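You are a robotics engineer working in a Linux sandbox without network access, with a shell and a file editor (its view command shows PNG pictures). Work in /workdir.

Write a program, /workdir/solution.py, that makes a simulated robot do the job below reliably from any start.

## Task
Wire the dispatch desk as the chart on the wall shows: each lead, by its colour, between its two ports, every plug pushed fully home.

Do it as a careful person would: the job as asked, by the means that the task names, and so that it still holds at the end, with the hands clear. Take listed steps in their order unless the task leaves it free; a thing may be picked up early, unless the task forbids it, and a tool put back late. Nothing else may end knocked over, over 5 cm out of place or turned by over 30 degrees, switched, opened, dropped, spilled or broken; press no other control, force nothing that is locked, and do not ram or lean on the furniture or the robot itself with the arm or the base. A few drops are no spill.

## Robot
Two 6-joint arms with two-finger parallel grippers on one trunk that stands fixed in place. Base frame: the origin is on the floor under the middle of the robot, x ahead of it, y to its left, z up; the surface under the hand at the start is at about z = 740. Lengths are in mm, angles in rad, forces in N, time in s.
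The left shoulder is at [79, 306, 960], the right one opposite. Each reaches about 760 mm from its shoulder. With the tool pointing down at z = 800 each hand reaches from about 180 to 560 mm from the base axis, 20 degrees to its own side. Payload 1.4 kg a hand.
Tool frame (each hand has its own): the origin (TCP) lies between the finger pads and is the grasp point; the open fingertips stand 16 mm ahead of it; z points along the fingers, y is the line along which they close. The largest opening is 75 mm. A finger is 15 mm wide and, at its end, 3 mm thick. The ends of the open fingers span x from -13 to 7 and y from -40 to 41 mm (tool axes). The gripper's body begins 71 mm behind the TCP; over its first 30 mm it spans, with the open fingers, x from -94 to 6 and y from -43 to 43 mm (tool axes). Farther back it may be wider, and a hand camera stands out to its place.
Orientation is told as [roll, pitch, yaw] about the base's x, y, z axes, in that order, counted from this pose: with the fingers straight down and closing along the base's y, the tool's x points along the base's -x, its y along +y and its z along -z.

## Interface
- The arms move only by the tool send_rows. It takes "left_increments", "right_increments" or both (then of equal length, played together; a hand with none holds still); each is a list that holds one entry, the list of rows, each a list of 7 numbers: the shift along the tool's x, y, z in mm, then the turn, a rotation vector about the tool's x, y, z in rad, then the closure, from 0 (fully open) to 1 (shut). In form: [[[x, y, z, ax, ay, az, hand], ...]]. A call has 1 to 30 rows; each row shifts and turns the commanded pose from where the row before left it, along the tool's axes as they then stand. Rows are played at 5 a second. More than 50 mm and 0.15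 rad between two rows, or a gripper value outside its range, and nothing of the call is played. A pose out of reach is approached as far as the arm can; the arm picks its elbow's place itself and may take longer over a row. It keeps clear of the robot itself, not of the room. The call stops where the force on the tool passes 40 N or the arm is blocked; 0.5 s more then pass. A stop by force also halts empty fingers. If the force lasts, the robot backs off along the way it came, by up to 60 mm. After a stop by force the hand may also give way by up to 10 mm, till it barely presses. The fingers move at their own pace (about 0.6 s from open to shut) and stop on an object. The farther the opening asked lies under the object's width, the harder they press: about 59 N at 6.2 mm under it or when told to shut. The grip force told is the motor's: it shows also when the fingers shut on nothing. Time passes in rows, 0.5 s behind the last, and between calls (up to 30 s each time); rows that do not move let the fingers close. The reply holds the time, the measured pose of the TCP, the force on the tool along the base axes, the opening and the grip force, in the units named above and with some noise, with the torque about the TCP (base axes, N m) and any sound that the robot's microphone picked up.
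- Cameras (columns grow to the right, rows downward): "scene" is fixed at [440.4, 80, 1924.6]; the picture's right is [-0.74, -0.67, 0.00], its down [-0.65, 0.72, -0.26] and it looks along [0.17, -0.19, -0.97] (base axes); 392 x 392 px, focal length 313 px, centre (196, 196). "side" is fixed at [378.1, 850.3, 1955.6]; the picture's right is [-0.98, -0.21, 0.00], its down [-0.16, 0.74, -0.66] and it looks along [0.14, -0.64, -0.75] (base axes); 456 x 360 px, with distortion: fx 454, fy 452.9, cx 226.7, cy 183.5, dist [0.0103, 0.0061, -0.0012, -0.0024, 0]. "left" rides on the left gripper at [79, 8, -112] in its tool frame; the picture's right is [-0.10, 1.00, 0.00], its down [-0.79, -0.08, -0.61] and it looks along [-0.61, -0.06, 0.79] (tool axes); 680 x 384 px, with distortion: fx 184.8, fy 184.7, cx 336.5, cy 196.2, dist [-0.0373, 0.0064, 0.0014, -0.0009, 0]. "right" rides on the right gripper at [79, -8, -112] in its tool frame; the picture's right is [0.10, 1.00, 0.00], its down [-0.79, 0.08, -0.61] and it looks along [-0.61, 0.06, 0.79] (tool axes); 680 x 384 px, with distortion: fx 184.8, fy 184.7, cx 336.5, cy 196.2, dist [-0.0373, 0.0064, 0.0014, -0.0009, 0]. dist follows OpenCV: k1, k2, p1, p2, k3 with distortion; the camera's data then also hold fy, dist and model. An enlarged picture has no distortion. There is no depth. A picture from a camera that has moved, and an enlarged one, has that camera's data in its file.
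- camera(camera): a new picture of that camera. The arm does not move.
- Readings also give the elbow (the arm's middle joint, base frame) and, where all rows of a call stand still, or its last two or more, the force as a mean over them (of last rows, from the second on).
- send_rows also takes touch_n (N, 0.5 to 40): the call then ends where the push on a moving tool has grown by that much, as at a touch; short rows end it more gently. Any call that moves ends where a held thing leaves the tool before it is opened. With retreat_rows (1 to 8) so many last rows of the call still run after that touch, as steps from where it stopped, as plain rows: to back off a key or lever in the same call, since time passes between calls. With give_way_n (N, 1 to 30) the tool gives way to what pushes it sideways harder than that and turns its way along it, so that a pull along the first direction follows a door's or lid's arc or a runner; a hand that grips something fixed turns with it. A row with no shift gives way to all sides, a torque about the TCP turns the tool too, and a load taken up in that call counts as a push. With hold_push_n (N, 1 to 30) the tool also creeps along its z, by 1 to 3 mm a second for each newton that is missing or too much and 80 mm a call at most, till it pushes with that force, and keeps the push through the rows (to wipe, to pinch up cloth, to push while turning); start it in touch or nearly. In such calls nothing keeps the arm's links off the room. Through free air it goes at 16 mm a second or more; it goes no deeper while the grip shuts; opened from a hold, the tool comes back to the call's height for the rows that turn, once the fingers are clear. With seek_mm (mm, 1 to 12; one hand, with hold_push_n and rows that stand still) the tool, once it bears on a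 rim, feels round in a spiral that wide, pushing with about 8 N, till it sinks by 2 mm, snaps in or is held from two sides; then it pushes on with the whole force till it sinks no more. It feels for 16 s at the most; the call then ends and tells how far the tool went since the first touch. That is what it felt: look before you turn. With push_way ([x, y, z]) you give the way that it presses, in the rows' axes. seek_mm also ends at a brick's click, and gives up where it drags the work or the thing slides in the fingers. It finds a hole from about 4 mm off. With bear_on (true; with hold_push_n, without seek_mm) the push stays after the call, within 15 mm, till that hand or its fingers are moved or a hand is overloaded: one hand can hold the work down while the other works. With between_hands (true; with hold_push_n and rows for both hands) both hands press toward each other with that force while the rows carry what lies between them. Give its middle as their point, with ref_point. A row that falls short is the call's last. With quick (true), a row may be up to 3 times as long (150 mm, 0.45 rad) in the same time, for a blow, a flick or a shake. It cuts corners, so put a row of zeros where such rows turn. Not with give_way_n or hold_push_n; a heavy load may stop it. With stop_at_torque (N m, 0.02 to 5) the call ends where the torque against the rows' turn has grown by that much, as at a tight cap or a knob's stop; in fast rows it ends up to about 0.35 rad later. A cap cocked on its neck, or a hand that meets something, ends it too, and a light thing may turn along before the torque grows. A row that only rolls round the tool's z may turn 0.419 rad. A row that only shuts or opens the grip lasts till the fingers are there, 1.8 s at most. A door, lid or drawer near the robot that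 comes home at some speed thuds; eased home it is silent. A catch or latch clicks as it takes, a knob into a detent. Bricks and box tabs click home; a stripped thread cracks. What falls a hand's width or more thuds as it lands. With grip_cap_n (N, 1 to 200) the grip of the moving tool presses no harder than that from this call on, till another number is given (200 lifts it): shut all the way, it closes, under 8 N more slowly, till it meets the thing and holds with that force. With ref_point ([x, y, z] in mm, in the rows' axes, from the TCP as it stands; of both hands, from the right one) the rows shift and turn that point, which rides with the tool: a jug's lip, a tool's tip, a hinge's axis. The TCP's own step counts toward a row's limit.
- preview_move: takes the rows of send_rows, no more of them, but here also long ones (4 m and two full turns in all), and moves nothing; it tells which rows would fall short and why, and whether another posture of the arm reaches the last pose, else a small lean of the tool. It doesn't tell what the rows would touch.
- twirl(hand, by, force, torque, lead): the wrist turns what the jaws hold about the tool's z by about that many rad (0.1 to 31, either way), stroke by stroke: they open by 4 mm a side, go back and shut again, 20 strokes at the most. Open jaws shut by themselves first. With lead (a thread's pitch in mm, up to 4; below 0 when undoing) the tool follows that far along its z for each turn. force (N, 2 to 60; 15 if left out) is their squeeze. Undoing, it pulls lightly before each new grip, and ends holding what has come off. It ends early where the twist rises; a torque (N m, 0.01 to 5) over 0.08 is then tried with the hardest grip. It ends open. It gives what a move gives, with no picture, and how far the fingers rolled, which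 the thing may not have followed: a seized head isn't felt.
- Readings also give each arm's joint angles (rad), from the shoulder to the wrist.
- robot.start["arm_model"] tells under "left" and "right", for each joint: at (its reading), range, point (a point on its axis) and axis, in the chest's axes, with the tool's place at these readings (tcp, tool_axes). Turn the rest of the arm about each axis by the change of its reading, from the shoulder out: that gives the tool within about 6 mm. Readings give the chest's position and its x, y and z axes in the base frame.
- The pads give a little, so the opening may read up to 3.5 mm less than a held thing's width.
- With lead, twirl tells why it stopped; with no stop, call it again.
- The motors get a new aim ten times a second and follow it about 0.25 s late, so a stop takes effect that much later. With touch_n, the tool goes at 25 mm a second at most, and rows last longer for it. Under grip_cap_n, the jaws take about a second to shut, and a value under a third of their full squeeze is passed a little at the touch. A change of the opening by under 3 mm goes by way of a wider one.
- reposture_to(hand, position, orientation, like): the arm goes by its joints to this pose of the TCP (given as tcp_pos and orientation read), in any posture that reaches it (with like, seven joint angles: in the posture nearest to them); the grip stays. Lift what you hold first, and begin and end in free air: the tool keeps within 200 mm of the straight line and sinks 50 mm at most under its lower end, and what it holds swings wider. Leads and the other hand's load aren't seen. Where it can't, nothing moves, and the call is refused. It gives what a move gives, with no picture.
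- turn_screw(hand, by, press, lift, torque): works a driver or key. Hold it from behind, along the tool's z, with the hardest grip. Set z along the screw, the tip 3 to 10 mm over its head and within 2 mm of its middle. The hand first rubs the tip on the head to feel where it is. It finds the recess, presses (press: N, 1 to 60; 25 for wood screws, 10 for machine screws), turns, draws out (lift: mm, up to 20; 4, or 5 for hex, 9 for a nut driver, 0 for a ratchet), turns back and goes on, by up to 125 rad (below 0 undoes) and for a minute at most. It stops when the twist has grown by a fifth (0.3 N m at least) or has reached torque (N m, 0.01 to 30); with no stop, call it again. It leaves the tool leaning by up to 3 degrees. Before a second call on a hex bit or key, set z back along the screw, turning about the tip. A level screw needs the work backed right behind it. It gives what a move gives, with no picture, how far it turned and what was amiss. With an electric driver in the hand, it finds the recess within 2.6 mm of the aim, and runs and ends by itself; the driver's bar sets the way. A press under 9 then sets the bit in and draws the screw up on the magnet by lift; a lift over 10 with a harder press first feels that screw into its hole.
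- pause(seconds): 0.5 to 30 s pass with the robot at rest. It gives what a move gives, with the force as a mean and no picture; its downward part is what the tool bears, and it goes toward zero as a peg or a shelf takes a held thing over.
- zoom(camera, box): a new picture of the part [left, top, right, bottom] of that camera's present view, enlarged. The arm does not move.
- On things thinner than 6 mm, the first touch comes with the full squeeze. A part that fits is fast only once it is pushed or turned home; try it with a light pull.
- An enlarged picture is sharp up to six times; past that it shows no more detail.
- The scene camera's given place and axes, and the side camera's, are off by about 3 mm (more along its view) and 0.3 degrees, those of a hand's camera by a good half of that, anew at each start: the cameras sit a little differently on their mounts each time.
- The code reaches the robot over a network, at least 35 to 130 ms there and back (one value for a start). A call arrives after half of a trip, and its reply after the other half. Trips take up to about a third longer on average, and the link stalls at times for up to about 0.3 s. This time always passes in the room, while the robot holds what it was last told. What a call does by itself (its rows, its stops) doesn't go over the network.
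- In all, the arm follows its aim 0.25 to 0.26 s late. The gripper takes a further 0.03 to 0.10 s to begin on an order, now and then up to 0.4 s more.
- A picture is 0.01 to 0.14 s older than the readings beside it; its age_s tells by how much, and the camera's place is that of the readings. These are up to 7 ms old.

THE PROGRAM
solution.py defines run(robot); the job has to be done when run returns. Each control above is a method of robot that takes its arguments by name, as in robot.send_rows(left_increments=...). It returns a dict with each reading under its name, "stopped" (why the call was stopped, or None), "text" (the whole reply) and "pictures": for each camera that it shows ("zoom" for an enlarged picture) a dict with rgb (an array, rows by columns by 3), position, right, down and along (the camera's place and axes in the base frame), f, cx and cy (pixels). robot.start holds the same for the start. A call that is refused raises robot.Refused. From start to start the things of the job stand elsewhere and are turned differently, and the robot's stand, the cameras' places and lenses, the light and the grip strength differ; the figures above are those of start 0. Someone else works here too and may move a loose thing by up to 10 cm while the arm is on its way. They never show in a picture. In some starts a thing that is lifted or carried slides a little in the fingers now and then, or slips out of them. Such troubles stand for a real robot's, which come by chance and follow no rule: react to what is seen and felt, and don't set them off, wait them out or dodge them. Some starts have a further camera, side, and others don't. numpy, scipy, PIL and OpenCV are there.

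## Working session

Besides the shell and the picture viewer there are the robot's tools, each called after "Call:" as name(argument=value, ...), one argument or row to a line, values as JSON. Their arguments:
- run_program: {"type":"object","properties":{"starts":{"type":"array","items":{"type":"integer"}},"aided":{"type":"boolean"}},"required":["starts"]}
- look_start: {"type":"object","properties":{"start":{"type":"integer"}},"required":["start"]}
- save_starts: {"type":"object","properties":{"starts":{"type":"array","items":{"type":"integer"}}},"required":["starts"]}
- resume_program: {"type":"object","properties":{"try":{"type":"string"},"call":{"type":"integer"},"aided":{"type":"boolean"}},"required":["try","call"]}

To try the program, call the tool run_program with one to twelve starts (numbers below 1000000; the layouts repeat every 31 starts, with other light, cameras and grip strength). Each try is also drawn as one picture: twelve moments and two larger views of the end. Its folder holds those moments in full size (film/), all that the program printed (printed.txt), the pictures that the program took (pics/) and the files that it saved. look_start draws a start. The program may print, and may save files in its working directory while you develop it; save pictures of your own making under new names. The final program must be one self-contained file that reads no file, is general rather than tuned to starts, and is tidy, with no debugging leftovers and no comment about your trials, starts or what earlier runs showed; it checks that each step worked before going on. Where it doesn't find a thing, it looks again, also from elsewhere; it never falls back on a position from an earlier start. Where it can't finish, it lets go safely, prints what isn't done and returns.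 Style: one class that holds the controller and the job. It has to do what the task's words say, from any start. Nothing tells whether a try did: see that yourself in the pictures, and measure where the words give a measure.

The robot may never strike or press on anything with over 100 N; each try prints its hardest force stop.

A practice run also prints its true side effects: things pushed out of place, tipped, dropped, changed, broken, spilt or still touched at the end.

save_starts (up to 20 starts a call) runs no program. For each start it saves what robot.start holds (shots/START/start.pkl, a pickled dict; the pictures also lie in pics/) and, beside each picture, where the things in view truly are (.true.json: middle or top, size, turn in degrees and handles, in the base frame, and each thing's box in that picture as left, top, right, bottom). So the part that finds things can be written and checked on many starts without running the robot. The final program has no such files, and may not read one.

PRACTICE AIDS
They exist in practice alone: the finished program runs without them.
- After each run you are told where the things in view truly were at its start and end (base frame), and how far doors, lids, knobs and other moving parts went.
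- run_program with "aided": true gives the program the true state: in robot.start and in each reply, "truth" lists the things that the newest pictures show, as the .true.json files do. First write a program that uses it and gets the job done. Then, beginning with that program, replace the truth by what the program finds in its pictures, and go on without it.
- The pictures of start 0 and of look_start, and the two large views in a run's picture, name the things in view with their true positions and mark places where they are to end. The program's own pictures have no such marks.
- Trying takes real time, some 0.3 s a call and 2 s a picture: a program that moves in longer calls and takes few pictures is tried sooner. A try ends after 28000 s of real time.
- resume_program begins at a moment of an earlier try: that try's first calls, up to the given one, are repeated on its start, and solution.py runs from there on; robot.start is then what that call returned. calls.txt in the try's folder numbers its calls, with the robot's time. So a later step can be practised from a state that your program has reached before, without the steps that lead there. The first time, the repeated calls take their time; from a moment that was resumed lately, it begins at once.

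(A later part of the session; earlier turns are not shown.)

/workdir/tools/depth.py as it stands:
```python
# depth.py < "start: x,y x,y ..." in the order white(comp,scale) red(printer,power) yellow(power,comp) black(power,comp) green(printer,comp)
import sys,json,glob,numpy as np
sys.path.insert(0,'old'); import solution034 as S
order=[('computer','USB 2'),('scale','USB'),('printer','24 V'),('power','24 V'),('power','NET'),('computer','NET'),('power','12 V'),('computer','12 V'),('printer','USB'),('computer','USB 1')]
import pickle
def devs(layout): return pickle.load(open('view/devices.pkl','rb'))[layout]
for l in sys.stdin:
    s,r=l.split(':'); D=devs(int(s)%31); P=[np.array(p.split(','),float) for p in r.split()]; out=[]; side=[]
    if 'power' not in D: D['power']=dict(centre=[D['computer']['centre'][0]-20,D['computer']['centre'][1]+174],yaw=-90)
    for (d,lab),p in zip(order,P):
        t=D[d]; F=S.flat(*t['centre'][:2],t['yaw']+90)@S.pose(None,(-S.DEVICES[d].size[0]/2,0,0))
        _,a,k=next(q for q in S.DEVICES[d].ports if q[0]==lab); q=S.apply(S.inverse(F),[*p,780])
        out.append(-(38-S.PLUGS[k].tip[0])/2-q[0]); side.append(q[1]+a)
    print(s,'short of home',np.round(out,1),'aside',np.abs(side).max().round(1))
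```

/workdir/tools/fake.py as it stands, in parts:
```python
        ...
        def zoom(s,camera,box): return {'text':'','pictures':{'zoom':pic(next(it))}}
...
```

```bash
cd /workdir; python3 tools/depth.py <<'EOF'
67420: 456,-165 470,-272 442,186 456,120 457,30 458,-35 456,75 456,-79 428,244 456,-121
274766: 506,-64 476,-171 500,295 506,220 507,130 508,65 506,175 506,22 498,355 506,-21
847849: 456,-165 454,-265 463,200 456,120 458,30 458,-35 456,75 456,-79 451,259 456,-122
280887: 507,-216 505,-315 478,147 506,70 508,-20 508,-87 506,25 506,-130 473,206 507,-173
230457: 506,-264 508,-369 505,94 506,20 508,-70 508,-135 506,-25 506,-179 496,153 506,-221
948202: 456,-164 455,-265 437,197 456,120 457,30 458,-35 456,75 456,-79 429,257 456,-121
231106: 506,-64 497,-172 522,302 506,220 508,130 508,64 506,175 506,22 521,362 506,-21
355856: 456,-115 454,-215 456,245 456,170 458,80 458,15 456,125 456,-29 454,305 456,-71
380601: 456,-214 418,-316 466,148 456,70 457,-20 458,-85 456,25 456,-128 464,208 456,-171
264027: 506,-214 490,-319 521,146 506,70 507,-20 508,-85 506,25 506,-128 508,204 506,-171
609755: 506,-214 499,-322 500,143 506,70 507,-20 508,-85 506,25 506,-128 498,203 506,-171
951968: 506,-164 484,-262 508,200 506,120 508,30 508,-35 506,75 506,-79 488,257 506,-121
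EOF
python3 - <<'EOF'
import glob,cv2,numpy as np,re,json
r='/workdir/runs/035_start274766'
F=sorted(glob.glob(r+'/pics/*zoom.png'),key=lambda f:int(re.search(r'/(\d+)_zoom',f)[1]))
print([(int(re.search(r'/(\d+)_zoom',f)[1])) for f in F if cv2.imread(f).shape[1]<500][1::3])
S=[f for f in F if cv2.imread(f).shape[1]<500][1::3]
rows=[]
for f in S[:18]:
    im=cv2.resize(cv2.imread(f),(260,260)); cv2.putText(im,re.search(r'/(\d+)_zoom',f)[1],(4,16),0,0.55,(255,255,0),2); rows.append(im)
while len(rows)%6: rows.append(rows[0]*0)
cv2.imwrite('/workdir/view/a.png',np.vstack([np.hstack(rows[i:i+6]) for i in range(0,len(rows),6)]))
EOF
```

```text
67420 short of home [-0.5  0.3 -0.7 -0.2  0.5 -0.5 -0.2 -0.2 -0.6 -0.5] aside 1.5
274766 short of home [-0.5 -0.8  0.3 -0.2  0.5 -0.5 -0.2 -0.2 -0.3 -0.5] aside 2.0
847849 short of home [-0.5  0.2 -0.2 -0.2 -0.5 -0.5 -0.2 -0.2 -0.1 -0.5] aside 2.4
280887 short of home [-1.5 -0.8 -0.5 -0.2 -0.5 -0.5 -0.2 -0.2 -0.1 -1.5] aside 2.5
230457 short of home [-0.5 -0.6  0.1 -0.2 -0.5 -0.5 -0.2 -0.2  0.4 -0.5] aside 1.5
948202 short of home [-0.5 -0.8  0.5 -0.2  0.5 -0.5 -0.2 -0.2  0.7 -0.5] aside 1.5
231106 short of home [-0.5  0.6 -0.8 -0.2 -0.5 -0.5 -0.2 -0.2 -0.2 -0.5] aside 1.8
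355856 short of home [-0.5  0.2 -0.2 -0.2 -0.5 -0.5 -0.2 -0.2  0.2 -0.5] aside 1.5
380601 short of home [-0.5 -0.1  0.3 -0.2  0.5 -0.5 -0.2 -0.2 -0.3 -0.5] aside 1.7
264027 short of home [-0.5 -0.7 -0.7 -0.2  0.5 -0.5 -0.2 -0.2 -0.5 -0.5] aside 1.7
609755 short of home [-0.5 -0.8  0.3 -0.2  0.5 -0.5 -0.2 -0.2 -0.2 -0.5] aside 2.2
951968 short of home [-0.5 -0.4  0.3 -0.2 -0.5 -0.5 -0.2 -0.2  0.3 -0.5] aside 1.7
[42, 114, 166, 276, 403, 429, 467, 542, 600, 663, 717, 731, 743, 770, 797, 849, 918, 953, 1012, 1079, 1226]
```

View /workdir/view/a.png

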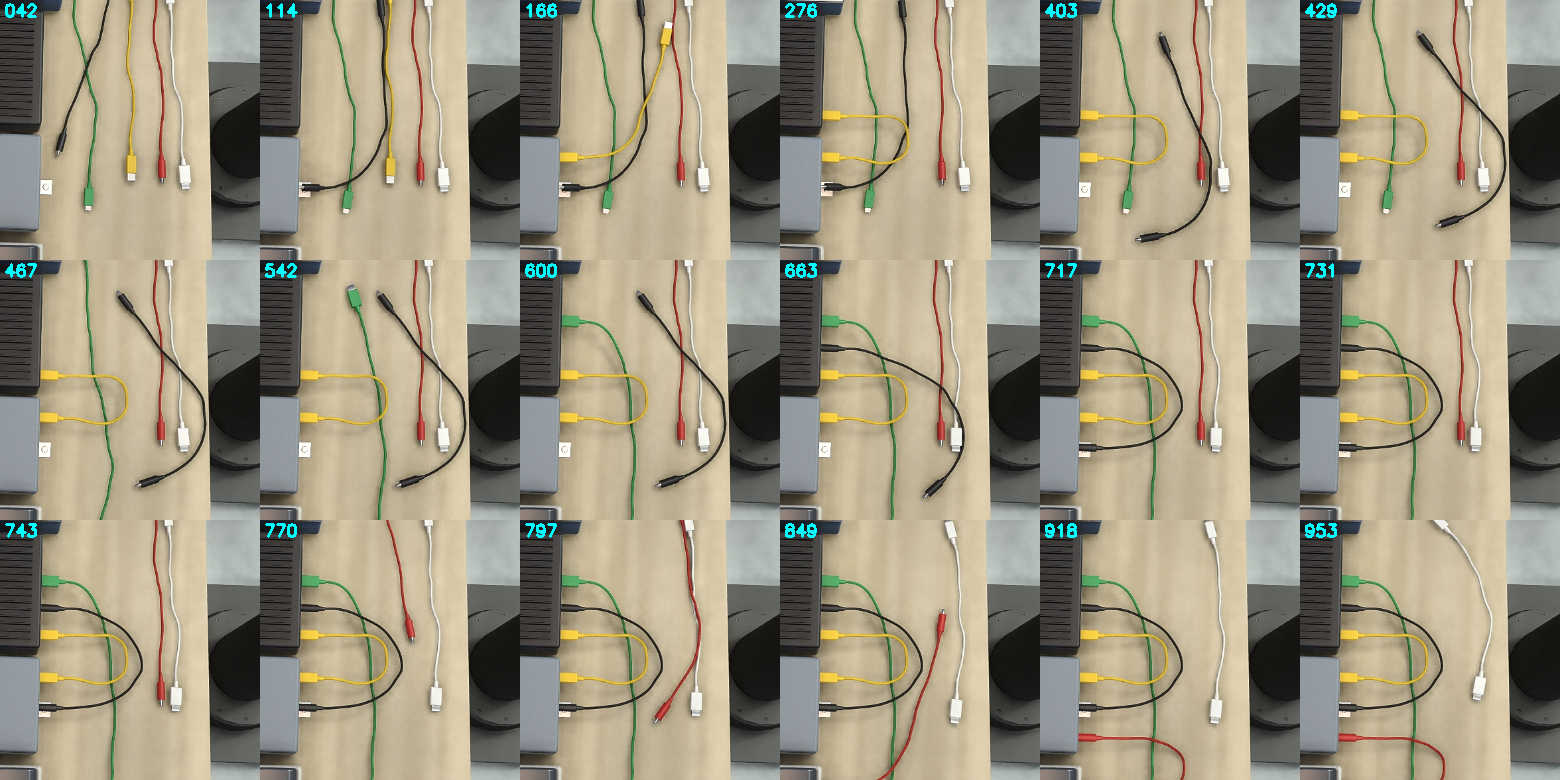

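```bash
cd /workdir && cat > tools/hp.py <<'EOF'
# hp.py RUN a b [a b ...]: hand pictures of an untraced run
import glob,cv2,numpy as np,re,sys
r='runs/'+sys.argv[1]; R=np.reshape(list(map(int,sys.argv[2:])),(-1,2)); num=lambda f:int(re.search(r'/(\d+)_zoom',f)[1]); rows=[]
for f in sorted(glob.glob(r+'/pics/*zoom.png'),key=num):
    if any(a<=num(f)<=b for a,b in R):
        im=cv2.imread(f)
        if im.shape[1]>500:
            im=cv2.resize(im[::-1,::-1],(380,215)); cv2.putText(im,str(num(f)),(4,16),0,0.55,(255,255,0),2); rows.append(im)
while len(rows)%4: rows.append(rows[0]*0)
cv2.imwrite('view/a.png',np.vstack([np.hstack(rows[i:i+4]) for i in range(0,len(rows),4)]))
EOF
python3 tools/hp.py 035_start274766 44 112 278 400 719 742
```

```text
(no output)
```

View /workdir/view/a.png

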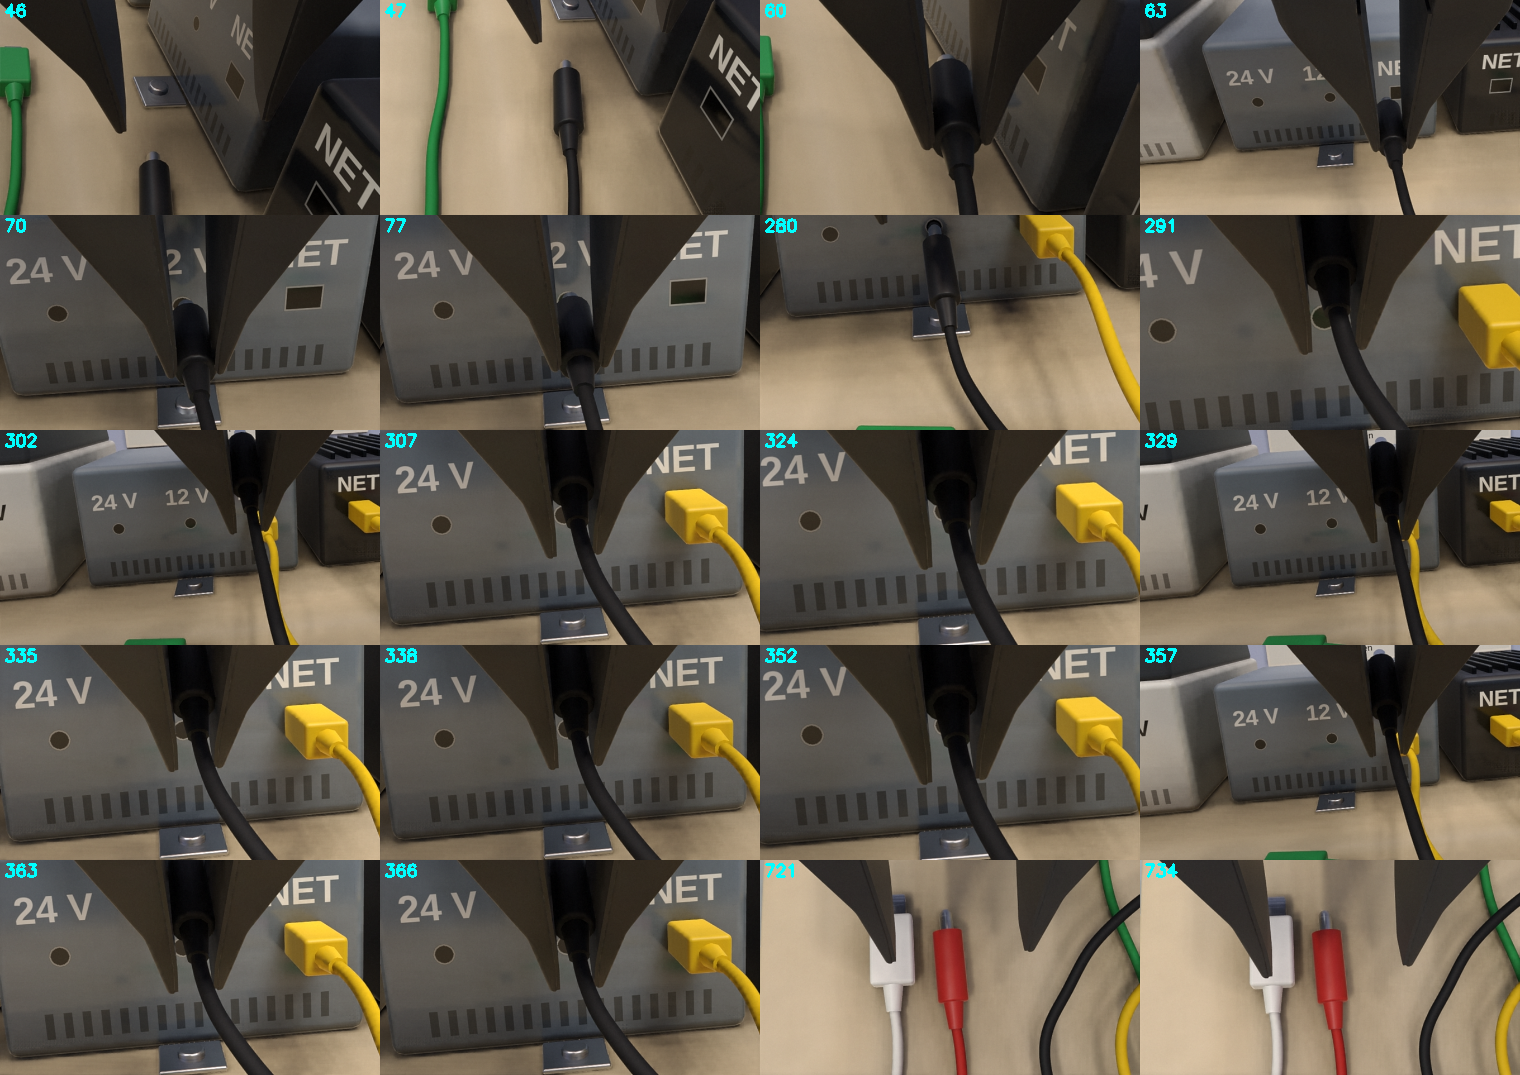

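Call:
run_program(
  starts=[750569,697615,270035,246523,763553,261989,969885,620016,434004,558008,713026,806009],
)

```text
start 750569: the program ran to its end; ended at 1178 s after 863 calls; force stops 0; side effects: none; picture: runs/036_start750569/film.png
truly, at the start (base frame, mm): white lead middle [283.0, -142.0, 743.0]; white plug middle [288.0, 4.0, 745.0], turned -2.0 degrees; white plug middle [278.0, -286.0, 745.0], turned 178.0 degrees; red lead middle [334.0, -176.0, 743.0]; red plug middle [337.0, -1.0, 746.0], turned -1.0 degrees; red plug middle [331.0, -352.0, 746.0], turned 179.0 degrees; yellow lead middle [376.0, -160.0, 743.0]; yellow plug middle [376.0, -13.0, 746.0], turned 0.0 degrees; yellow plug middle [376.0, -307.0, 746.0], turned 180.0 degrees; black lead middle [429.0, -208.0, 743.0]; black plug middle [398.0, -29.0, 746.0], turned 24.0 degrees; black plug middle [409.0, -391.0, 746.0], turned 171.0 degrees; green lead middle [472.0, -118.0, 742.0]; green plug middle [487.0, 131.0, 745.0], turned -4.0 degrees; green plug middle [457.0, -368.0, 745.0], turned 177.0 degrees; brown order box left inner wall middle [395.0, -480.0, 741.0], turned to -0.0 degrees (shut 90.0, open 0.0)
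truly, at the end (base frame, mm): white lead middle [422.0, -260.0, 772.0]; white plug middle [506.0, -214.0, 780.0], turned -90.0 degrees; white plug middle [491.0, -318.0, 780.0], turned -94.0 degrees; red lead middle [422.0, 114.0, 761.0]; red plug middle [523.0, 146.0, 780.0], turned -88.0 degrees; red plug middle [506.0, 70.0, 780.0], turned -90.0 degrees; yellow lead middle [428.0, -43.0, 768.0]; yellow plug middle [508.0, -20.0, 780.0], turned -90.0 degrees; yellow plug middle [508.0, -85.0, 780.0], turned -90.0 degrees; black lead middle [413.0, -60.0, 762.0]; black plug middle [506.0, 25.0, 779.0], turned -90.0 degrees; black plug middle [506.0, -129.0, 780.0], turned -89.0 degrees; green lead middle [432.0, 18.0, 757.0]; green plug middle [519.0, 206.0, 780.0], turned -88.0 degrees; green plug middle [506.0, -171.0, 780.0], turned -90.0 degrees; brown order box left front ear middle [326.0, -543.0, 741.0], turned to -0.0 degrees (shut 90.0, open 0.0)
truly, parts that move: brown order box left inner wall turns from 90 (shut) to 0 (open) degrees: -0 at the start, -0 to -0 on the way, -0 at the end; brown order box left front ear turns from 90 (shut) to 0 (open) degrees: -0 at the start, -0 to -0 on the way, -0 at the end
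Done: every plug has snapped into its port.

start 697615: the program ran to its end; ended at 1260 s after 958 calls; force stops 0; side effects: none; picture: runs/036_start697615/film.png
truly, at the start (base frame, mm): white lead middle [296.0, -155.0, 744.0]; white plug middle [311.0, -11.0, 746.0], turned -11.0 degrees; white plug middle [302.0, -298.0, 745.0], turned -174.0 degrees; red lead middle [294.0, -46.0, 744.0]; red plug middle [312.0, 128.0, 746.0], turned -8.0 degrees; red plug middle [272.0, -220.0, 746.0], turned 170.0 degrees; yellow lead middle [381.0, -109.0, 744.0]; yellow plug middle [399.0, 37.0, 747.0], turned -11.0 degrees; yellow plug middle [376.0, -257.0, 746.0], turned 180.0 degrees; black lead middle [449.0, -31.0, 743.0]; black plug middle [479.0, 153.0, 746.0], turned -8.0 degrees; black plug middle [411.0, -213.0, 746.0], turned 167.0 degrees; green lead middle [405.0, -107.0, 742.0]; green plug middle [363.0, 139.0, 745.0], turned 10.0 degrees; green plug middle [447.0, -354.0, 745.0], turned -171.0 degrees; brown order box left inner wall middle [395.0, -430.0, 741.0], turned to -0.0 degrees (shut 90.0, open 0.0)
truly, at the end (base frame, mm): white lead middle [433.0, -200.0, 770.0]; white plug middle [505.0, -165.0, 780.0], turned -90.0 degrees; white plug middle [504.0, -265.0, 780.0], turned -90.0 degrees; red lead middle [434.0, 185.0, 785.0]; red plug middle [513.0, 198.0, 780.0], turned -89.0 degrees; red plug middle [506.0, 120.0, 780.0], turned -91.0 degrees; yellow lead middle [426.0, -2.0, 770.0]; yellow plug middle [507.0, 30.0, 780.0], turned -91.0 degrees; yellow plug middle [508.0, -35.0, 780.0], turned -90.0 degrees; black lead middle [414.0, 4.0, 759.0]; black plug middle [506.0, 75.0, 779.0], turned -89.0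 degrees; black plug middle [506.0, -79.0, 780.0], turned -90.0 degrees; green lead middle [425.0, 69.0, 766.0]; green plug middle [509.0, 258.0, 780.0], turned -88.0 degrees; green plug middle [506.0, -121.0, 780.0], turned -90.0 degrees; brown order box left front ear middle [326.0, -493.0, 741.0], turned to -0.0 degrees (shut 90.0, open 0.0)
truly, parts that move: brown order box left inner wall turns from 90 (shut) to 0 (open) degrees: -0 at the start, -0 to -0 on the way, -0 at the end; brown order box left front ear turns from 90 (shut) to 0 (open) degrees: -0 at the start, -0 to -0 on the way, -0 at the end
Setback: the white plug slipped out of the fingers.
Setback: something held the left arm back.
Done: every plug has snapped into its port.

start 270035: the program ran to its end; ended at 1097 s after 830 calls; force stops 0; side effects: none; picture: runs/036_start270035/film.png
truly, at the start (base frame, mm): white lead middle [301.0, -259.0, 743.0]; white plug middle [311.0, -114.0, 745.0], turned -3.0 degrees; white plug middle [288.0, -403.0, 745.0], turned 176.0 degrees; red lead middle [390.0, -113.0, 745.0]; red plug middle [407.0, 61.0, 746.0], turned 6.0 degrees; red plug middle [343.0, -281.0, 746.0], turned 157.0 degrees; yellow lead middle [372.0, -213.0, 743.0]; yellow plug middle [342.0, -69.0, 746.0], turned 17.0 degrees; yellow plug middle [376.0, -359.0, 746.0], turned 178.0 degrees; black lead middle [291.0, -122.0, 743.0]; black plug middle [294.0, 64.0, 746.0], turned -1.0 degrees; black plug middle [288.0, -307.0, 746.0], turned -179.0 degrees; green lead middle [456.0, -103.0, 742.0]; green plug middle [455.0, 147.0, 745.0], turned 0.0 degrees; green plug middle [456.0, -353.0, 745.0], turned -180.0 degrees; brown order box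 left inner wall middle [395.0, -530.0, 741.0], turned to -0.0 degrees (shut 90.0, open 0.0)
truly, at the end (base frame, mm): white lead middle [429.0, -311.0, 773.0]; white plug middle [506.0, -264.0, 780.0], turned -90.0 degrees; white plug middle [504.0, -365.0, 780.0], turned -90.0 degrees; red lead middle [401.0, 40.0, 760.0]; red plug middle [479.0, 98.0, 779.0], turned -77.0 degrees; red plug middle [505.0, 20.0, 779.0], turned -94.0 degrees; yellow lead middle [426.0, -103.0, 770.0]; yellow plug middle [507.0, -70.0, 780.0], turned -90.0 degrees; yellow plug middle [508.0, -136.0, 780.0], turned -90.0 degrees; black lead middle [413.0, -98.0, 760.0]; black plug middle [506.0, -25.0, 780.0], turned -90.0 degrees; black plug middle [506.0, -179.0, 780.0], turned -89.0 degrees; green lead middle [406.0, -36.0, 762.0]; green plug middle [469.0, 158.0, 780.0], turned -82.0 degrees; green plug middle [506.0, -221.0, 780.0], turned -90.0 degrees; brown order box left front ear middle [326.0, -593.0, 741.0], turned to -0.0 degrees (shut 90.0, open 0.0)
truly, parts that move: brown order box left inner wall turns from 90 (shut) to 0 (open) degrees: -0 at the start, -0 to -0 on the way, -0 at the end; brown order box left front ear turns from 90 (shut) to 0 (open) degrees: -0 at the start, -0 to -0 on the way, -0 at the end
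Setback: something held the left arm back.
Setback: something held the left arm back.
Done: every plug has snapped into its port.

start 246523: the program ran to its end; ended at 1253 s after 945 calls; force stops 0; side effects: none; picture: runs/036_start246523/film.png
truly, at the start (base frame, mm): white lead middle [259.0, 59.0, 744.0]; white plug middle [267.0, 204.0, 745.0], turned -1.0 degrees; white plug middle [238.0, -83.0, 745.0], turned 167.0 degrees; red lead middle [259.0, -46.0, 744.0]; red plug middle [280.0, 127.0, 746.0], turned -7.0 degrees; red plug middle [243.0, -221.0, 746.0], turned 173.0 degrees; yellow lead middle [327.0, -36.0, 743.0]; yellow plug middle [328.0, 112.0, 746.0], turned 0.0 degrees; yellow plug middle [327.0, -183.0, 746.0], turned 180.0 degrees; black lead middle [401.0, 21.0, 743.0]; black plug middle [386.0, 206.0, 746.0], turned 4.0 degrees; black plug middle [414.0, -164.0, 746.0], turned -176.0 degrees; green lead middle [430.0, -46.0, 742.0]; green plug middle [439.0, 203.0, 745.0], turned -2.0 degrees; green plug middle [421.0, -297.0, 745.0], turned 178.0 degrees; small computer middle [545.0, -50.0, 776.0], turned -90.0 degrees
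truly, at the end (base frame, mm): white lead middle [383.0, -153.0, 771.0]; white plug middle [456.0, -115.0, 780.0], turned -90.0 degrees; white plug middle [462.0, -215.0, 780.0], turned -93.0 degrees; red lead middle [371.0, 176.0, 766.0]; red plug middle [452.0, 245.0, 780.0], turned -91.0 degrees; red plug middle [456.0, 170.0, 780.0], turned -90.0 degrees; yellow lead middle [376.0, 47.0, 770.0]; yellow plug middle [458.0, 80.0, 780.0], turned -90.0 degrees; yellow plug middle [458.0, 15.0, 780.0], turned -90.0 degrees; black lead middle [363.0, 45.0, 759.0]; black plug middle [456.0, 125.0, 780.0], turned -90.0 degrees; black plug middle [456.0, -29.0, 780.0], turned -89.0 degrees; green lead middle [371.0, 118.0, 762.0]; green plug middle [452.0, 305.0, 780.0], turned -90.0 degrees; green plug middle [456.0, -71.0, 780.0], turned -90.0 degrees; brown order box left front ear middle [276.0, -443.0, 741.0], turned to -0.0 degrees (shut 90.0, open 0.0)
truly, parts that move: brown order box left front ear turns from 90 (shut) to 0 (open) degrees: -0 at the start, -0 to -0 on the way, -0 at the end; brown order box left inner wall turns from 90 (shut) to 0 (open) degrees: -0 at the start, -0 to -0 on the way, -0 at the end
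Done: every plug has snapped into its port.

start 763553: the program ran to its end; ended at 1131 s after 880 calls; force stops 0; side effects: none; picture: runs/036_start763553/film.png
truly, at the start (base frame, mm): white lead middle [295.0, -42.0, 743.0]; white plug middle [292.0, 104.0, 745.0], turned 1.0 degrees; white plug middle [298.0, -186.0, 745.0], turned -179.0 degrees; red lead middle [326.0, -103.0, 743.0]; red plug middle [332.0, 72.0, 746.0], turned -1.0 degrees; red plug middle [321.0, -279.0, 746.0], turned 178.0 degrees; yellow lead middle [372.0, -60.0, 744.0]; yellow plug middle [367.0, 87.0, 747.0], turned 2.0 degrees; yellow plug middle [376.0, -208.0, 746.0], turned -180.0 degrees; black lead middle [387.0, -19.0, 743.0]; black plug middle [339.0, 158.0, 746.0], turned 7.0 degrees; black plug middle [423.0, -196.0, 746.0], turned 177.0 degrees; green lead middle [435.0, 0.0, 742.0]; green plug middle [382.0, 244.0, 745.0], turned 12.0 degrees; green plug middle [490.0, -244.0, 745.0], turned -168.0 degrees; brown order box left inner wall middle [395.0, -380.0, 741.0], turned to -0.0 degrees (shut 90.0, open 0.0)
truly, at the end (base frame, mm): white lead middle [436.0, -161.0, 772.0]; white plug middle [505.0, -115.0, 780.0], turned -90.0 degrees; white plug middle [519.0, -215.0, 780.0], turned -93.0 degrees; red lead middle [422.0, 219.0, 760.0]; red plug middle [522.0, 252.0, 779.0], turned -90.0 degrees; red plug middle [506.0, 170.0, 780.0], turned -89.0 degrees; yellow lead middle [426.0, 47.0, 770.0]; yellow plug middle [507.0, 80.0, 780.0], turned -91.0 degrees; yellow plug middle [507.0, 15.0, 780.0], turned -90.0 degrees; black lead middle [412.0, 52.0, 759.0]; black plug middle [505.0, 125.0, 779.0], turned -89.0 degrees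; black plug middle [506.0, -28.0, 779.0], turned -90.0 degrees; green lead middle [437.0, 123.0, 757.0]; green plug middle [521.0, 312.0, 780.0], turned -90.0 degrees; green plug middle [506.0, -71.0, 780.0], turned -90.0 degrees; brown order box left front ear middle [326.0, -443.0, 741.0], turned to -0.0 degrees (shut 90.0, open 0.0)
truly, parts that move: brown order box left inner wall turns from 90 (shut) to 0 (open) degrees: -0 at the start, -0 to -0 on the way, -0 at the end; brown order box left front ear turns from 90 (shut) to 0 (open) degrees: -0 at the start, -0 to -0 on the way, -0 at the end
Done: every plug has snapped into its port.

start 261989: the program ran to its end; ended at 1077 s after 835 calls; force stops 0; side effects: none; picture: runs/036_start261989/film.png
truly, at the start (base frame, mm): white lead middle [238.0, -115.0, 743.0]; white plug middle [244.0, 30.0, 745.0], turned -2.0 degrees; white plug middle [232.0, -260.0, 745.0], turned 178.0 degrees; red lead middle [285.0, -208.0, 743.0]; red plug middle [293.0, -33.0, 746.0], turned -2.0 degrees; red plug middle [279.0, -384.0, 746.0], turned 178.0 degrees; yellow lead middle [322.0, -62.0, 743.0]; yellow plug middle [327.0, 85.0, 746.0], turned -2.0 degrees; yellow plug middle [316.0, -210.0, 746.0], turned 178.0 degrees; black lead middle [386.0, -117.0, 744.0]; black plug middle [411.0, 67.0, 746.0], turned -6.0 degrees; black plug middle [371.0, -302.0, 746.0], turned -179.0 degrees; green lead middle [396.0, -99.0, 742.0]; green plug middle [363.0, 146.0, 745.0], turned 3.0 degrees; green plug middle [438.0, -344.0, 745.0], turned -171.0 degrees; brown order box left inner wall middle [345.0, -480.0, 741.0], turned to -0.0 degrees (shut 90.0, open 0.0)
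truly, at the end (base frame, mm): white lead middle [387.0, -265.0, 772.0]; white plug middle [456.0, -215.0, 780.0], turned -90.0 degrees; white plug middle [472.0, -322.0, 780.0], turned -94.0 degrees; red lead middle [361.0, 108.0, 763.0]; red plug middle [454.0, 145.0, 780.0], turned -87.0 degrees; red plug middle [456.0, 70.0, 780.0], turned -90.0 degrees; yellow lead middle [376.0, -53.0, 770.0]; yellow plug middle [457.0, -20.0, 780.0], turned -90.0 degrees; yellow plug middle [458.0, -85.0, 780.0], turned -90.0 degrees; black lead middle [363.0, -49.0, 760.0]; black plug middle [456.0, 25.0, 779.0], turned -90.0 degrees; black plug middle [456.0, -129.0, 780.0], turned -90.0 degrees; green lead middle [367.0, 15.0, 764.0]; green plug middle [449.0, 204.0, 780.0], turned -86.0 degrees; green plug middle [456.0, -171.0, 780.0], turned -91.0 degrees; brown order box left front ear middle [276.0, -543.0, 741.0], turned to -0.0 degrees (shut 90.0, open 0.0)
truly, parts that move: brown order box left inner wall turns from 90 (shut) to 0 (open) degrees: -0 at the start, -0 to -0 on the way, -0 at the end; brown order box left front ear turns from 90 (shut) to 0 (open) degrees: -0 at the start, -0 to -0 on the way, -0 at the end
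Done: every plug has snapped into its port.

start 969885: the program ran to its end; ended at 1137 s after 896 calls; force stops 0; side effects: none; picture: runs/036_start969885/film.png
truly, at the start (base frame, mm): white lead middle [284.0, 62.0, 743.0]; white plug middle [281.0, 208.0, 745.0], turned 1.0 degrees; white plug middle [287.0, -82.0, 745.0], turned -179.0 degrees; red lead middle [331.0, 27.0, 743.0]; red plug middle [333.0, 203.0, 746.0], turned 0.0 degrees; red plug middle [330.0, -149.0, 746.0], turned 180.0 degrees; yellow lead middle [377.0, 30.0, 743.0]; yellow plug middle [375.0, 178.0, 746.0], turned 1.0 degrees; yellow plug middle [379.0, -117.0, 746.0], turned -179.0 degrees; black lead middle [408.0, -10.0, 743.0]; black plug middle [407.0, 176.0, 746.0], turned 0.0 degrees; black plug middle [407.0, -196.0, 746.0], turned 180.0 degrees; green lead middle [439.0, -11.0, 742.0]; green plug middle [439.0, 238.0, 745.0], turned 0.0 degrees; green plug middle [439.0, -262.0, 745.0], turned 180.0 degrees; brown order box left inner wall middle [395.0, -330.0, 741.0], turned to -0.0 degrees (shut 90.0, open 0.0)
truly, at the end (base frame, mm): white lead middle [417.0, -103.0, 772.0]; white plug middle [506.0, -64.0, 780.0], turned -90.0 degrees; white plug middle [479.0, -169.0, 780.0], turned -97.0 degrees; red lead middle [404.0, 241.0, 764.0]; red plug middle [488.0, 290.0, 780.0], turned -74.0 degrees; red plug middle [506.0, 220.0, 780.0], turned -90.0 degrees; yellow lead middle [428.0, 94.0, 765.0]; yellow plug middle [508.0, 130.0, 780.0], turned -90.0 degrees; yellow plug middle [508.0, 65.0, 780.0], turned -90.0 degrees; black lead middle [424.0, 111.0, 764.0]; black plug middle [506.0, 175.0, 780.0], turned -90.0 degrees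; black plug middle [506.0, 22.0, 780.0], turned -90.0 degrees; green lead middle [404.0, 151.0, 760.0]; green plug middle [470.0, 347.0, 780.0], turned -74.0 degrees; green plug middle [506.0, -21.0, 780.0], turned -90.0 degrees; brown order box front wall middle [324.0, -488.0, 741.0], turned to 0.0 degrees (shut 90.0, open 0.0)
truly, parts that move: brown order box left inner wall turns from 90 (shut) to 0 (open) degrees: -0 at the start, -0 to -0 on the way, -0 at the end; brown order box front wall turns from 90 (shut) to 0 (open) degrees: 0 at the start, 0 to 0 on the way, 0 at the end; brown order box left front ear turns from 90 (shut) to 0 (open) degrees: -0 at the start, -0 to -0 on the way, -0 at the end
Done: every plug has snapped into its port.

start 620016: the program ran to its end; ended at 1169 s after 939 calls; force stops 0; side effects: none; picture: runs/036_start620016/film.png
truly, at the start (base frame, mm): white lead middle [446.0, -51.0, 743.0]; white plug middle [400.0, 86.0, 745.0], turned 17.0 degrees; white plug middle [488.0, -189.0, 745.0], turned -167.0 degrees; red lead middle [471.0, -197.0, 745.0]; red plug middle [455.0, -22.0, 747.0], turned 3.0 degrees; red plug middle [480.0, -371.0, 746.0], turned -179.0 degrees; yellow lead middle [377.0, -157.0, 743.0]; yellow plug middle [377.0, -10.0, 746.0], turned 0.0 degrees; yellow plug middle [378.0, -305.0, 746.0], turned -180.0 degrees; black lead middle [408.0, -160.0, 743.0]; black plug middle [407.0, 26.0, 746.0], turned 1.0 degrees; black plug middle [407.0, -346.0, 746.0], turned 180.0 degrees; green lead middle [450.0, -56.0, 744.0]; green plug middle [417.0, 191.0, 745.0], turned 6.0 degrees; green plug middle [493.0, -302.0, 746.0], turned -166.0 degrees; brown order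 box left inner wall middle [395.0, -480.0, 741.0], turned to -0.0 degrees (shut 90.0, open 0.0)
truly, at the end (base frame, mm): white lead middle [428.0, -260.0, 770.0]; white plug middle [506.0, -215.0, 780.0], turned -90.0 degrees; white plug middle [499.0, -322.0, 780.0], turned -90.0 degrees; red lead middle [411.0, 98.0, 761.0]; red plug middle [501.0, 143.0, 780.0], turned -89.0 degrees; red plug middle [506.0, 70.0, 780.0], turned -89.0 degrees; yellow lead middle [430.0, -44.0, 770.0]; yellow plug middle [507.0, -20.0, 780.0], turned -89.0 degrees; yellow plug middle [508.0, -86.0, 780.0], turned -90.0 degrees; black lead middle [413.0, -47.0, 760.0]; black plug middle [505.0, 25.0, 779.0], turned -90.0 degrees; black plug middle [506.0, -129.0, 780.0], turned -90.0 degrees; green lead middle [416.0, 16.0, 763.0]; green plug middle [498.0, 203.0, 780.0], turned -89.0 degrees; green plug middle [506.0, -171.0, 780.0], turned -90.0 degrees; brown order box left front ear middle [326.0, -543.0, 741.0], turned to -0.0 degrees (shut 90.0, open 0.0)
truly, parts that move: brown order box left inner wall turns from 90 (shut) to 0 (open) degrees: -0 at the start, -0 to -0 on the way, -0 at the end; brown order box left front ear turns from 90 (shut) to 0 (open) degrees: -0 at the start, -0 to -0 on the way, -0 at the end
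Done: every plug has snapped into its port.

start 434004: the program ran to its end; ended at 1175 s after 946 calls; force stops 0; side effects: none; picture: runs/036_start434004/film.png
truly, at the start (base frame, mm): white lead middle [364.0, -45.0, 744.0]; white plug middle [378.0, 98.0, 745.0], turned -13.0 degrees; white plug middle [390.0, -185.0, 747.0], turned -159.0 degrees; red lead middle [343.0, -202.0, 745.0]; red plug middle [445.0, -72.0, 746.0], turned -56.0 degrees; red plug middle [303.0, -370.0, 746.0], turned 175.0 degrees; yellow lead middle [376.0, -160.0, 743.0]; yellow plug middle [376.0, -13.0, 746.0], turned 0.0 degrees; yellow plug middle [376.0, -307.0, 746.0], turned 180.0 degrees; black lead middle [464.0, -134.0, 743.0]; black plug middle [463.0, 51.0, 746.0], turned 0.0 degrees; black plug middle [462.0, -320.0, 746.0], turned 180.0 degrees; green lead middle [315.0, -48.0, 742.0]; green plug middle [360.0, 197.0, 745.0], turned -8.0 degrees; green plug middle [280.0, -294.0, 745.0], turned -176.0 degrees; brown order box left inner wall middle [395.0, -480.0, 741.0], turned to -0.0 degrees (shut 90.0, open 0.0)
truly, at the end (base frame, mm): white lead middle [425.0, -258.0, 771.0]; white plug middle [506.0, -215.0, 780.0], turned -90.0 degrees; white plug middle [497.0, -317.0, 780.0], turned -92.0 degrees; red lead middle [409.0, 114.0, 761.0]; red plug middle [497.0, 152.0, 780.0], turned -90.0 degrees; red plug middle [506.0, 70.0, 780.0], turned -90.0 degrees; yellow lead middle [426.0, -53.0, 773.0]; yellow plug middle [508.0, -20.0, 780.0], turned -90.0 degrees; yellow plug middle [508.0, -86.0, 780.0], turned -90.0 degrees; black lead middle [416.0, -63.0, 760.0]; black plug middle [506.0, 25.0, 780.0], turned -90.0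 degrees; black plug middle [506.0, -129.0, 780.0], turned -88.0 degrees; green lead middle [421.0, 20.0, 768.0]; green plug middle [496.0, 212.0, 780.0], turned -90.0 degrees; green plug middle [506.0, -171.0, 780.0], turned -91.0 degrees; brown order box left front ear middle [326.0, -543.0, 741.0], turned to -0.0 degrees (shut 90.0, open 0.0)
truly, parts that move: brown order box left inner wall turns from 90 (shut) to 0 (open) degrees: -0 at the start, -0 to -0 on the way, -0 at the end; brown order box left front ear turns from 90 (shut) to 0 (open) degrees: -0 at the start, -0 to -0 on the way, -0 at the end
Done: every plug has snapped into its port.

start 558008: the program ran to its end; ended at 1130 s after 872 calls; force stops 0; side effects: none; picture: runs/036_start558008/film.png
truly, at the start (base frame, mm): white lead middle [238.0, -115.0, 743.0]; white plug middle [244.0, 30.0, 745.0], turned -2.0 degrees; white plug middle [232.0, -260.0, 745.0], turned 178.0 degrees; red lead middle [285.0, -208.0, 743.0]; red plug middle [293.0, -33.0, 746.0], turned -2.0 degrees; red plug middle [279.0, -384.0, 746.0], turned 178.0 degrees; yellow lead middle [322.0, -62.0, 743.0]; yellow plug middle [327.0, 85.0, 746.0], turned -2.0 degrees; yellow plug middle [316.0, -210.0, 746.0], turned 178.0 degrees; black lead middle [386.0, -117.0, 744.0]; black plug middle [411.0, 67.0, 746.0], turned -6.0 degrees; black plug middle [371.0, -302.0, 746.0], turned -179.0 degrees; green lead middle [396.0, -99.0, 742.0]; green plug middle [363.0, 146.0, 745.0], turned 3.0 degrees; green plug middle [438.0, -344.0, 745.0], turned -171.0 degrees; brown order box left inner wall middle [345.0, -480.0, 741.0], turned to -0.0 degrees (shut 90.0, open 0.0)
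truly, at the end (base frame, mm): white lead middle [387.0, -264.0, 773.0]; white plug middle [456.0, -214.0, 780.0], turned -90.0 degrees; white plug middle [472.0, -321.0, 780.0], turned -95.0 degrees; red lead middle [361.0, 107.0, 763.0]; red plug middle [454.0, 144.0, 780.0], turned -87.0 degrees; red plug middle [456.0, 70.0, 780.0], turned -91.0 degrees; yellow lead middle [376.0, -53.0, 770.0]; yellow plug middle [457.0, -20.0, 780.0], turned -90.0 degrees; yellow plug middle [458.0, -86.0, 780.0], turned -90.0 degrees; black lead middle [363.0, -49.0, 760.0]; black plug middle [456.0, 25.0, 780.0], turned -90.0 degrees; black plug middle [456.0, -129.0, 780.0], turned -89.0 degrees; green lead middle [367.0, 14.0, 764.0]; green plug middle [449.0, 204.0, 780.0], turned -86.0 degrees; green plug middle [456.0, -172.0, 780.0], turned -90.0 degrees; brown order box left front ear middle [276.0, -543.0, 741.0], turned to -0.0 degrees (shut 90.0, open 0.0)
truly, parts that move: brown order box left inner wall turns from 90 (shut) to 0 (open) degrees: -0 at the start, -0 to -0 on the way, -0 at the end; brown order box left front ear turns from 90 (shut) to 0 (open) degrees: -0 at the start, -0 to -0 on the way, -0 at the end
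Setback: the fingers did not close on the green plug.
Done: every plug has snapped into its port.

start 713026: the program ran to its end; ended at 1253 s after 995 calls; force stops 0; side effects: none; picture: runs/036_start713026/film.png
truly, at the start (base frame, mm): white lead middle [234.0, -149.0, 743.0]; white plug middle [238.0, -4.0, 745.0], turned -2.0 degrees; white plug middle [229.0, -293.0, 745.0], turned 178.0 degrees; red lead middle [424.0, -198.0, 743.0]; red plug middle [418.0, -23.0, 746.0], turned 2.0 degrees; red plug middle [431.0, -374.0, 746.0], turned -178.0 degrees; yellow lead middle [326.0, -110.0, 743.0]; yellow plug middle [326.0, 37.0, 746.0], turned 0.0 degrees; yellow plug middle [326.0, -257.0, 746.0], turned 180.0 degrees; black lead middle [347.0, -8.0, 743.0]; black plug middle [320.0, 176.0, 746.0], turned 8.0 degrees; black plug middle [372.0, -192.0, 746.0], turned -172.0 degrees; green lead middle [388.0, -111.0, 742.0]; green plug middle [406.0, 138.0, 745.0], turned -4.0 degrees; green plug middle [369.0, -361.0, 745.0], turned 176.0 degrees; brown order box left inner wall middle [345.0, -430.0, 741.0], turned to -0.0 degrees (shut 90.0, open 0.0)
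truly, at the end (base frame, mm): white lead middle [387.0, -220.0, 772.0]; white plug middle [456.0, -165.0, 780.0], turned -89.0 degrees; white plug middle [470.0, -272.0, 780.0], turned -89.0 degrees; red lead middle [359.0, 129.0, 762.0]; red plug middle [442.0, 186.0, 779.0], turned -77.0 degrees; red plug middle [456.0, 120.0, 780.0], turned -91.0 degrees; yellow lead middle [378.0, -2.0, 765.0]; yellow plug middle [458.0, 30.0, 780.0], turned -90.0 degrees; yellow plug middle [458.0, -36.0, 780.0], turned -90.0 degrees; black lead middle [388.0, 30.0, 771.0]; black plug middle [456.0, 75.0, 780.0], turned -89.0 degrees; black plug middle [456.0, -79.0, 780.0], turned -90.0 degrees; green lead middle [353.0, 55.0, 758.0]; green plug middle [428.0, 244.0, 780.0], turned -78.0 degrees; green plug middle [456.0, -122.0, 780.0], turned -90.0 degrees; brown order box left front ear middle [276.0, -493.0, 741.0], turned to -0.0 degrees (shut 90.0, open 0.0)
truly, parts that move: brown order box left inner wall turns from 90 (shut) to 0 (open) degrees: -0 at the start, -0 to -0 on the way, -0 at the end; brown order box left front ear turns from 90 (shut) to 0 (open) degrees: -0 at the start, -0 to -0 on the way, -0 at the end
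Setback: the black plug has tipped in the fingers.
Done: every plug has snapped into its port.

start 806009: the program ran to its end; ended at 1180 s after 894 calls; force stops 0; side effects: none; picture: runs/036_start806009/film.png
truly, at the start (base frame, mm): white lead middle [244.0, 8.0, 743.0]; white plug middle [240.0, 154.0, 745.0], turned 1.0 degrees; white plug middle [247.0, -136.0, 745.0], turned -179.0 degrees; red lead middle [352.0, -159.0, 743.0]; red plug middle [412.0, 6.0, 746.0], turned -20.0 degrees; red plug middle [295.0, -326.0, 746.0], turned 162.0 degrees; yellow lead middle [347.0, -100.0, 745.0]; yellow plug middle [326.0, 45.0, 746.0], turned 1.0 degrees; yellow plug middle [391.0, -241.0, 748.0], turned -158.0 degrees; black lead middle [373.0, -99.0, 744.0]; black plug middle [364.0, 86.0, 746.0], turned 1.0 degrees; black plug middle [366.0, -282.0, 746.0], turned 168.0 degrees; green lead middle [428.0, -36.0, 742.0]; green plug middle [430.0, 213.0, 745.0], turned -1.0 degrees; green plug middle [426.0, -287.0, 745.0], turned 179.0 degrees; postal scale middle [538.0, -269.0, 780.0], turned -92.0 degrees
truly, at the end (base frame, mm): white lead middle [373.0, -207.0, 772.0]; white plug middle [456.0, -165.0, 780.0], turned -90.0 degrees; white plug middle [442.0, -266.0, 780.0], turned -92.0 degrees; red lead middle [370.0, 165.0, 761.0]; red plug middle [469.0, 200.0, 780.0], turned -90.0 degrees; red plug middle [456.0, 120.0, 780.0], turned -90.0 degrees; yellow lead middle [377.0, -4.0, 768.0]; yellow plug middle [457.0, 30.0, 780.0], turned -91.0 degrees; yellow plug middle [458.0, -36.0, 780.0], turned -89.0 degrees; black lead middle [363.0, 1.0, 759.0]; black plug middle [456.0, 75.0, 779.0], turned -88.0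 degrees; black plug middle [456.0, -78.0, 780.0], turned -90.0 degrees; green lead middle [384.0, 71.0, 757.0]; green plug middle [467.0, 260.0, 780.0], turned -90.0 degrees; green plug middle [456.0, -121.0, 780.0], turned -90.0 degrees; brown order box left front ear middle [276.0, -493.0, 741.0], turned to -0.0 degrees (shut 90.0, open 0.0)
truly, parts that move: brown order box left front ear turns from 90 (shut) to 0 (open) degrees: -0 at the start, -0 to -0 on the way, -0 at the end; brown order box left inner wall turns from 90 (shut) to 0 (open) degrees: -0 at the start, -0 to -0 on the way, -0 at the end
Done: every plug has snapped into its port.
```

```bash
cd /workdir && cmp solution.py old/solution034.py && echo same && wc solution.py && cat tools/depth.py && python3 tools/depth.py <<'EOF'
750569: 506,-214 491,-318 523,146 506,70 508,-20 508,-85 506,25 506,-129 519,206 506,-171
697615: 505,-165 504,-265 513,198 506,120 507,30 508,-35 506,75 506,-79 509,258 506,-121
270035: 506,-264 504,-365 479,98 505,20 507,-70 508,-136 506,-25 506,-179 469,158 506,-221
246523: 456,-115 462,-215 452,245 456,170 458,80 458,15 456,125 456,-29 452,305 456,-71
763553: 505,-115 519,-215 522,252 506,170 507,80 507,15 505,125 506,-28 521,312 506,-71
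261989: 456,-215 472,-322 454,145 456,70 457,-20 458,-85 456,25 456,-129 449,204 456,-171
969885: 506,-64 479,-169 488,290 506,220 508,130 508,65 506,175 506,22 470,347 506,-21
620016: 506,-215 499,-322 501,143 506,70 507,-20 508,-86 505,25 506,-129 498,203 506,-171
434004: 506,-215 497,-317 497,152 506,70 508,-20 508,-86 506,25 506,-129 496,212 506,-171
558008: 456,-214 472,-321 454,144 456,70 457,-20 458,-86 456,25 456,-129 449,204 456,-172
713026: 456,-165 470,-272 442,186 456,120 458,30 458,-36 456,75 456,-79 428,244 456,-122
806009: 456,-165 442,-266 469,200 456,120 457,30 458,-36 456,75 456,-78 467,260 456,-121
EOF
```

```text
same
  2294  14453 122581 solution.py
# depth.py < "start: x,y x,y ..." in the order white(comp,scale) red(printer,power) yellow(power,comp) black(power,comp) green(printer,comp)
import sys,json,glob,numpy as np
sys.path.insert(0,'old'); import solution034 as S
order=[('computer','USB 2'),('scale','USB'),('printer','24 V'),('power','24 V'),('power','NET'),('computer','NET'),('power','12 V'),('computer','12 V'),('printer','USB'),('computer','USB 1')]
import pickle
def devs(layout): return pickle.load(open('view/devices.pkl','rb'))[layout]
for l in sys.stdin:
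    s,r=l.split(':'); D=devs(int(s)%31); P=[np.array(p.split(','),float) for p in r.split()]; out=[]; side=[]
    if 'power' not in D: D['power']=dict(centre=[D['computer']['centre'][0]-20,D['computer']['centre'][1]+174],yaw=-90)
    for (d,lab),p in zip(order,P):
        t=D[d]; F=S.flat(*t['centre'][:2],t['yaw']+90)@S.pose(None,(-S.DEVICES[d].size[0]/2,0,0))
        _,a,k=next(q for q in S.DEVICES[d].ports if q[0]==lab); q=S.apply(S.inverse(F),[*p,780])
        out.append(-(38-S.PLUGS[k].tip[0])/2-q[0]); side.append(q[1]+a)
    print(s,'short of home',np.round(out,1),'aside',np.abs(side).max().round(1))
750569 short of home [-0.5  0.6 -0.1 -0.2 -0.5 -0.5 -0.2 -0.2  0.3 -0.5] aside 1.5
697615 short of home [ 0.5  0.2 -0.2 -0.2  0.5 -0.5 -0.2 -0.2  0.2 -0.5] aside 1.5
270035 short of home [-0.5  0.2  0.   0.8  0.5 -0.5 -0.2 -0.2  0.1 -0.5] aside 1.8
246523 short of home [-0.5 -0.6  0.8 -0.2 -0.5 -0.5 -0.2 -0.2 -0.8 -0.5] aside 1.5
763553 short of home [ 0.5  0.4  0.2 -0.2  0.5  0.5  0.8 -0.2  0.8 -0.5] aside 1.9
261989 short of home [-0.5 -0.5  0.  -0.2  0.5 -0.5 -0.2 -0.2 -0.6 -0.5] aside 2.3
969885 short of home [-0.5 -1.1 -0.1 -0.2 -0.5 -0.5 -0.2 -0.2 -0.  -0.5] aside 1.5
620016 short of home [-0.5 -0.8 -0.7 -0.2  0.5 -0.5  0.8 -0.2 -0.2 -0.5] aside 2.2
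434004 short of home [-0.5  0.3  0.8 -0.2 -0.5 -0.5 -0.2 -0.2  0.2 -0.5] aside 1.5
558008 short of home [-0.5 -0.4  0.1 -0.2  0.5 -0.5 -0.2 -0.2 -0.6 -0.5] aside 1.5
713026 short of home [-0.5  0.3 -0.7 -0.2 -0.5 -0.5 -0.2 -0.2 -0.6 -0.5] aside 1.5
806009 short of home [-0.5  0.3 -0.2 -0.2  0.5 -0.5 -0.2 -0.2  0.2 -0.5] aside 1.5
```

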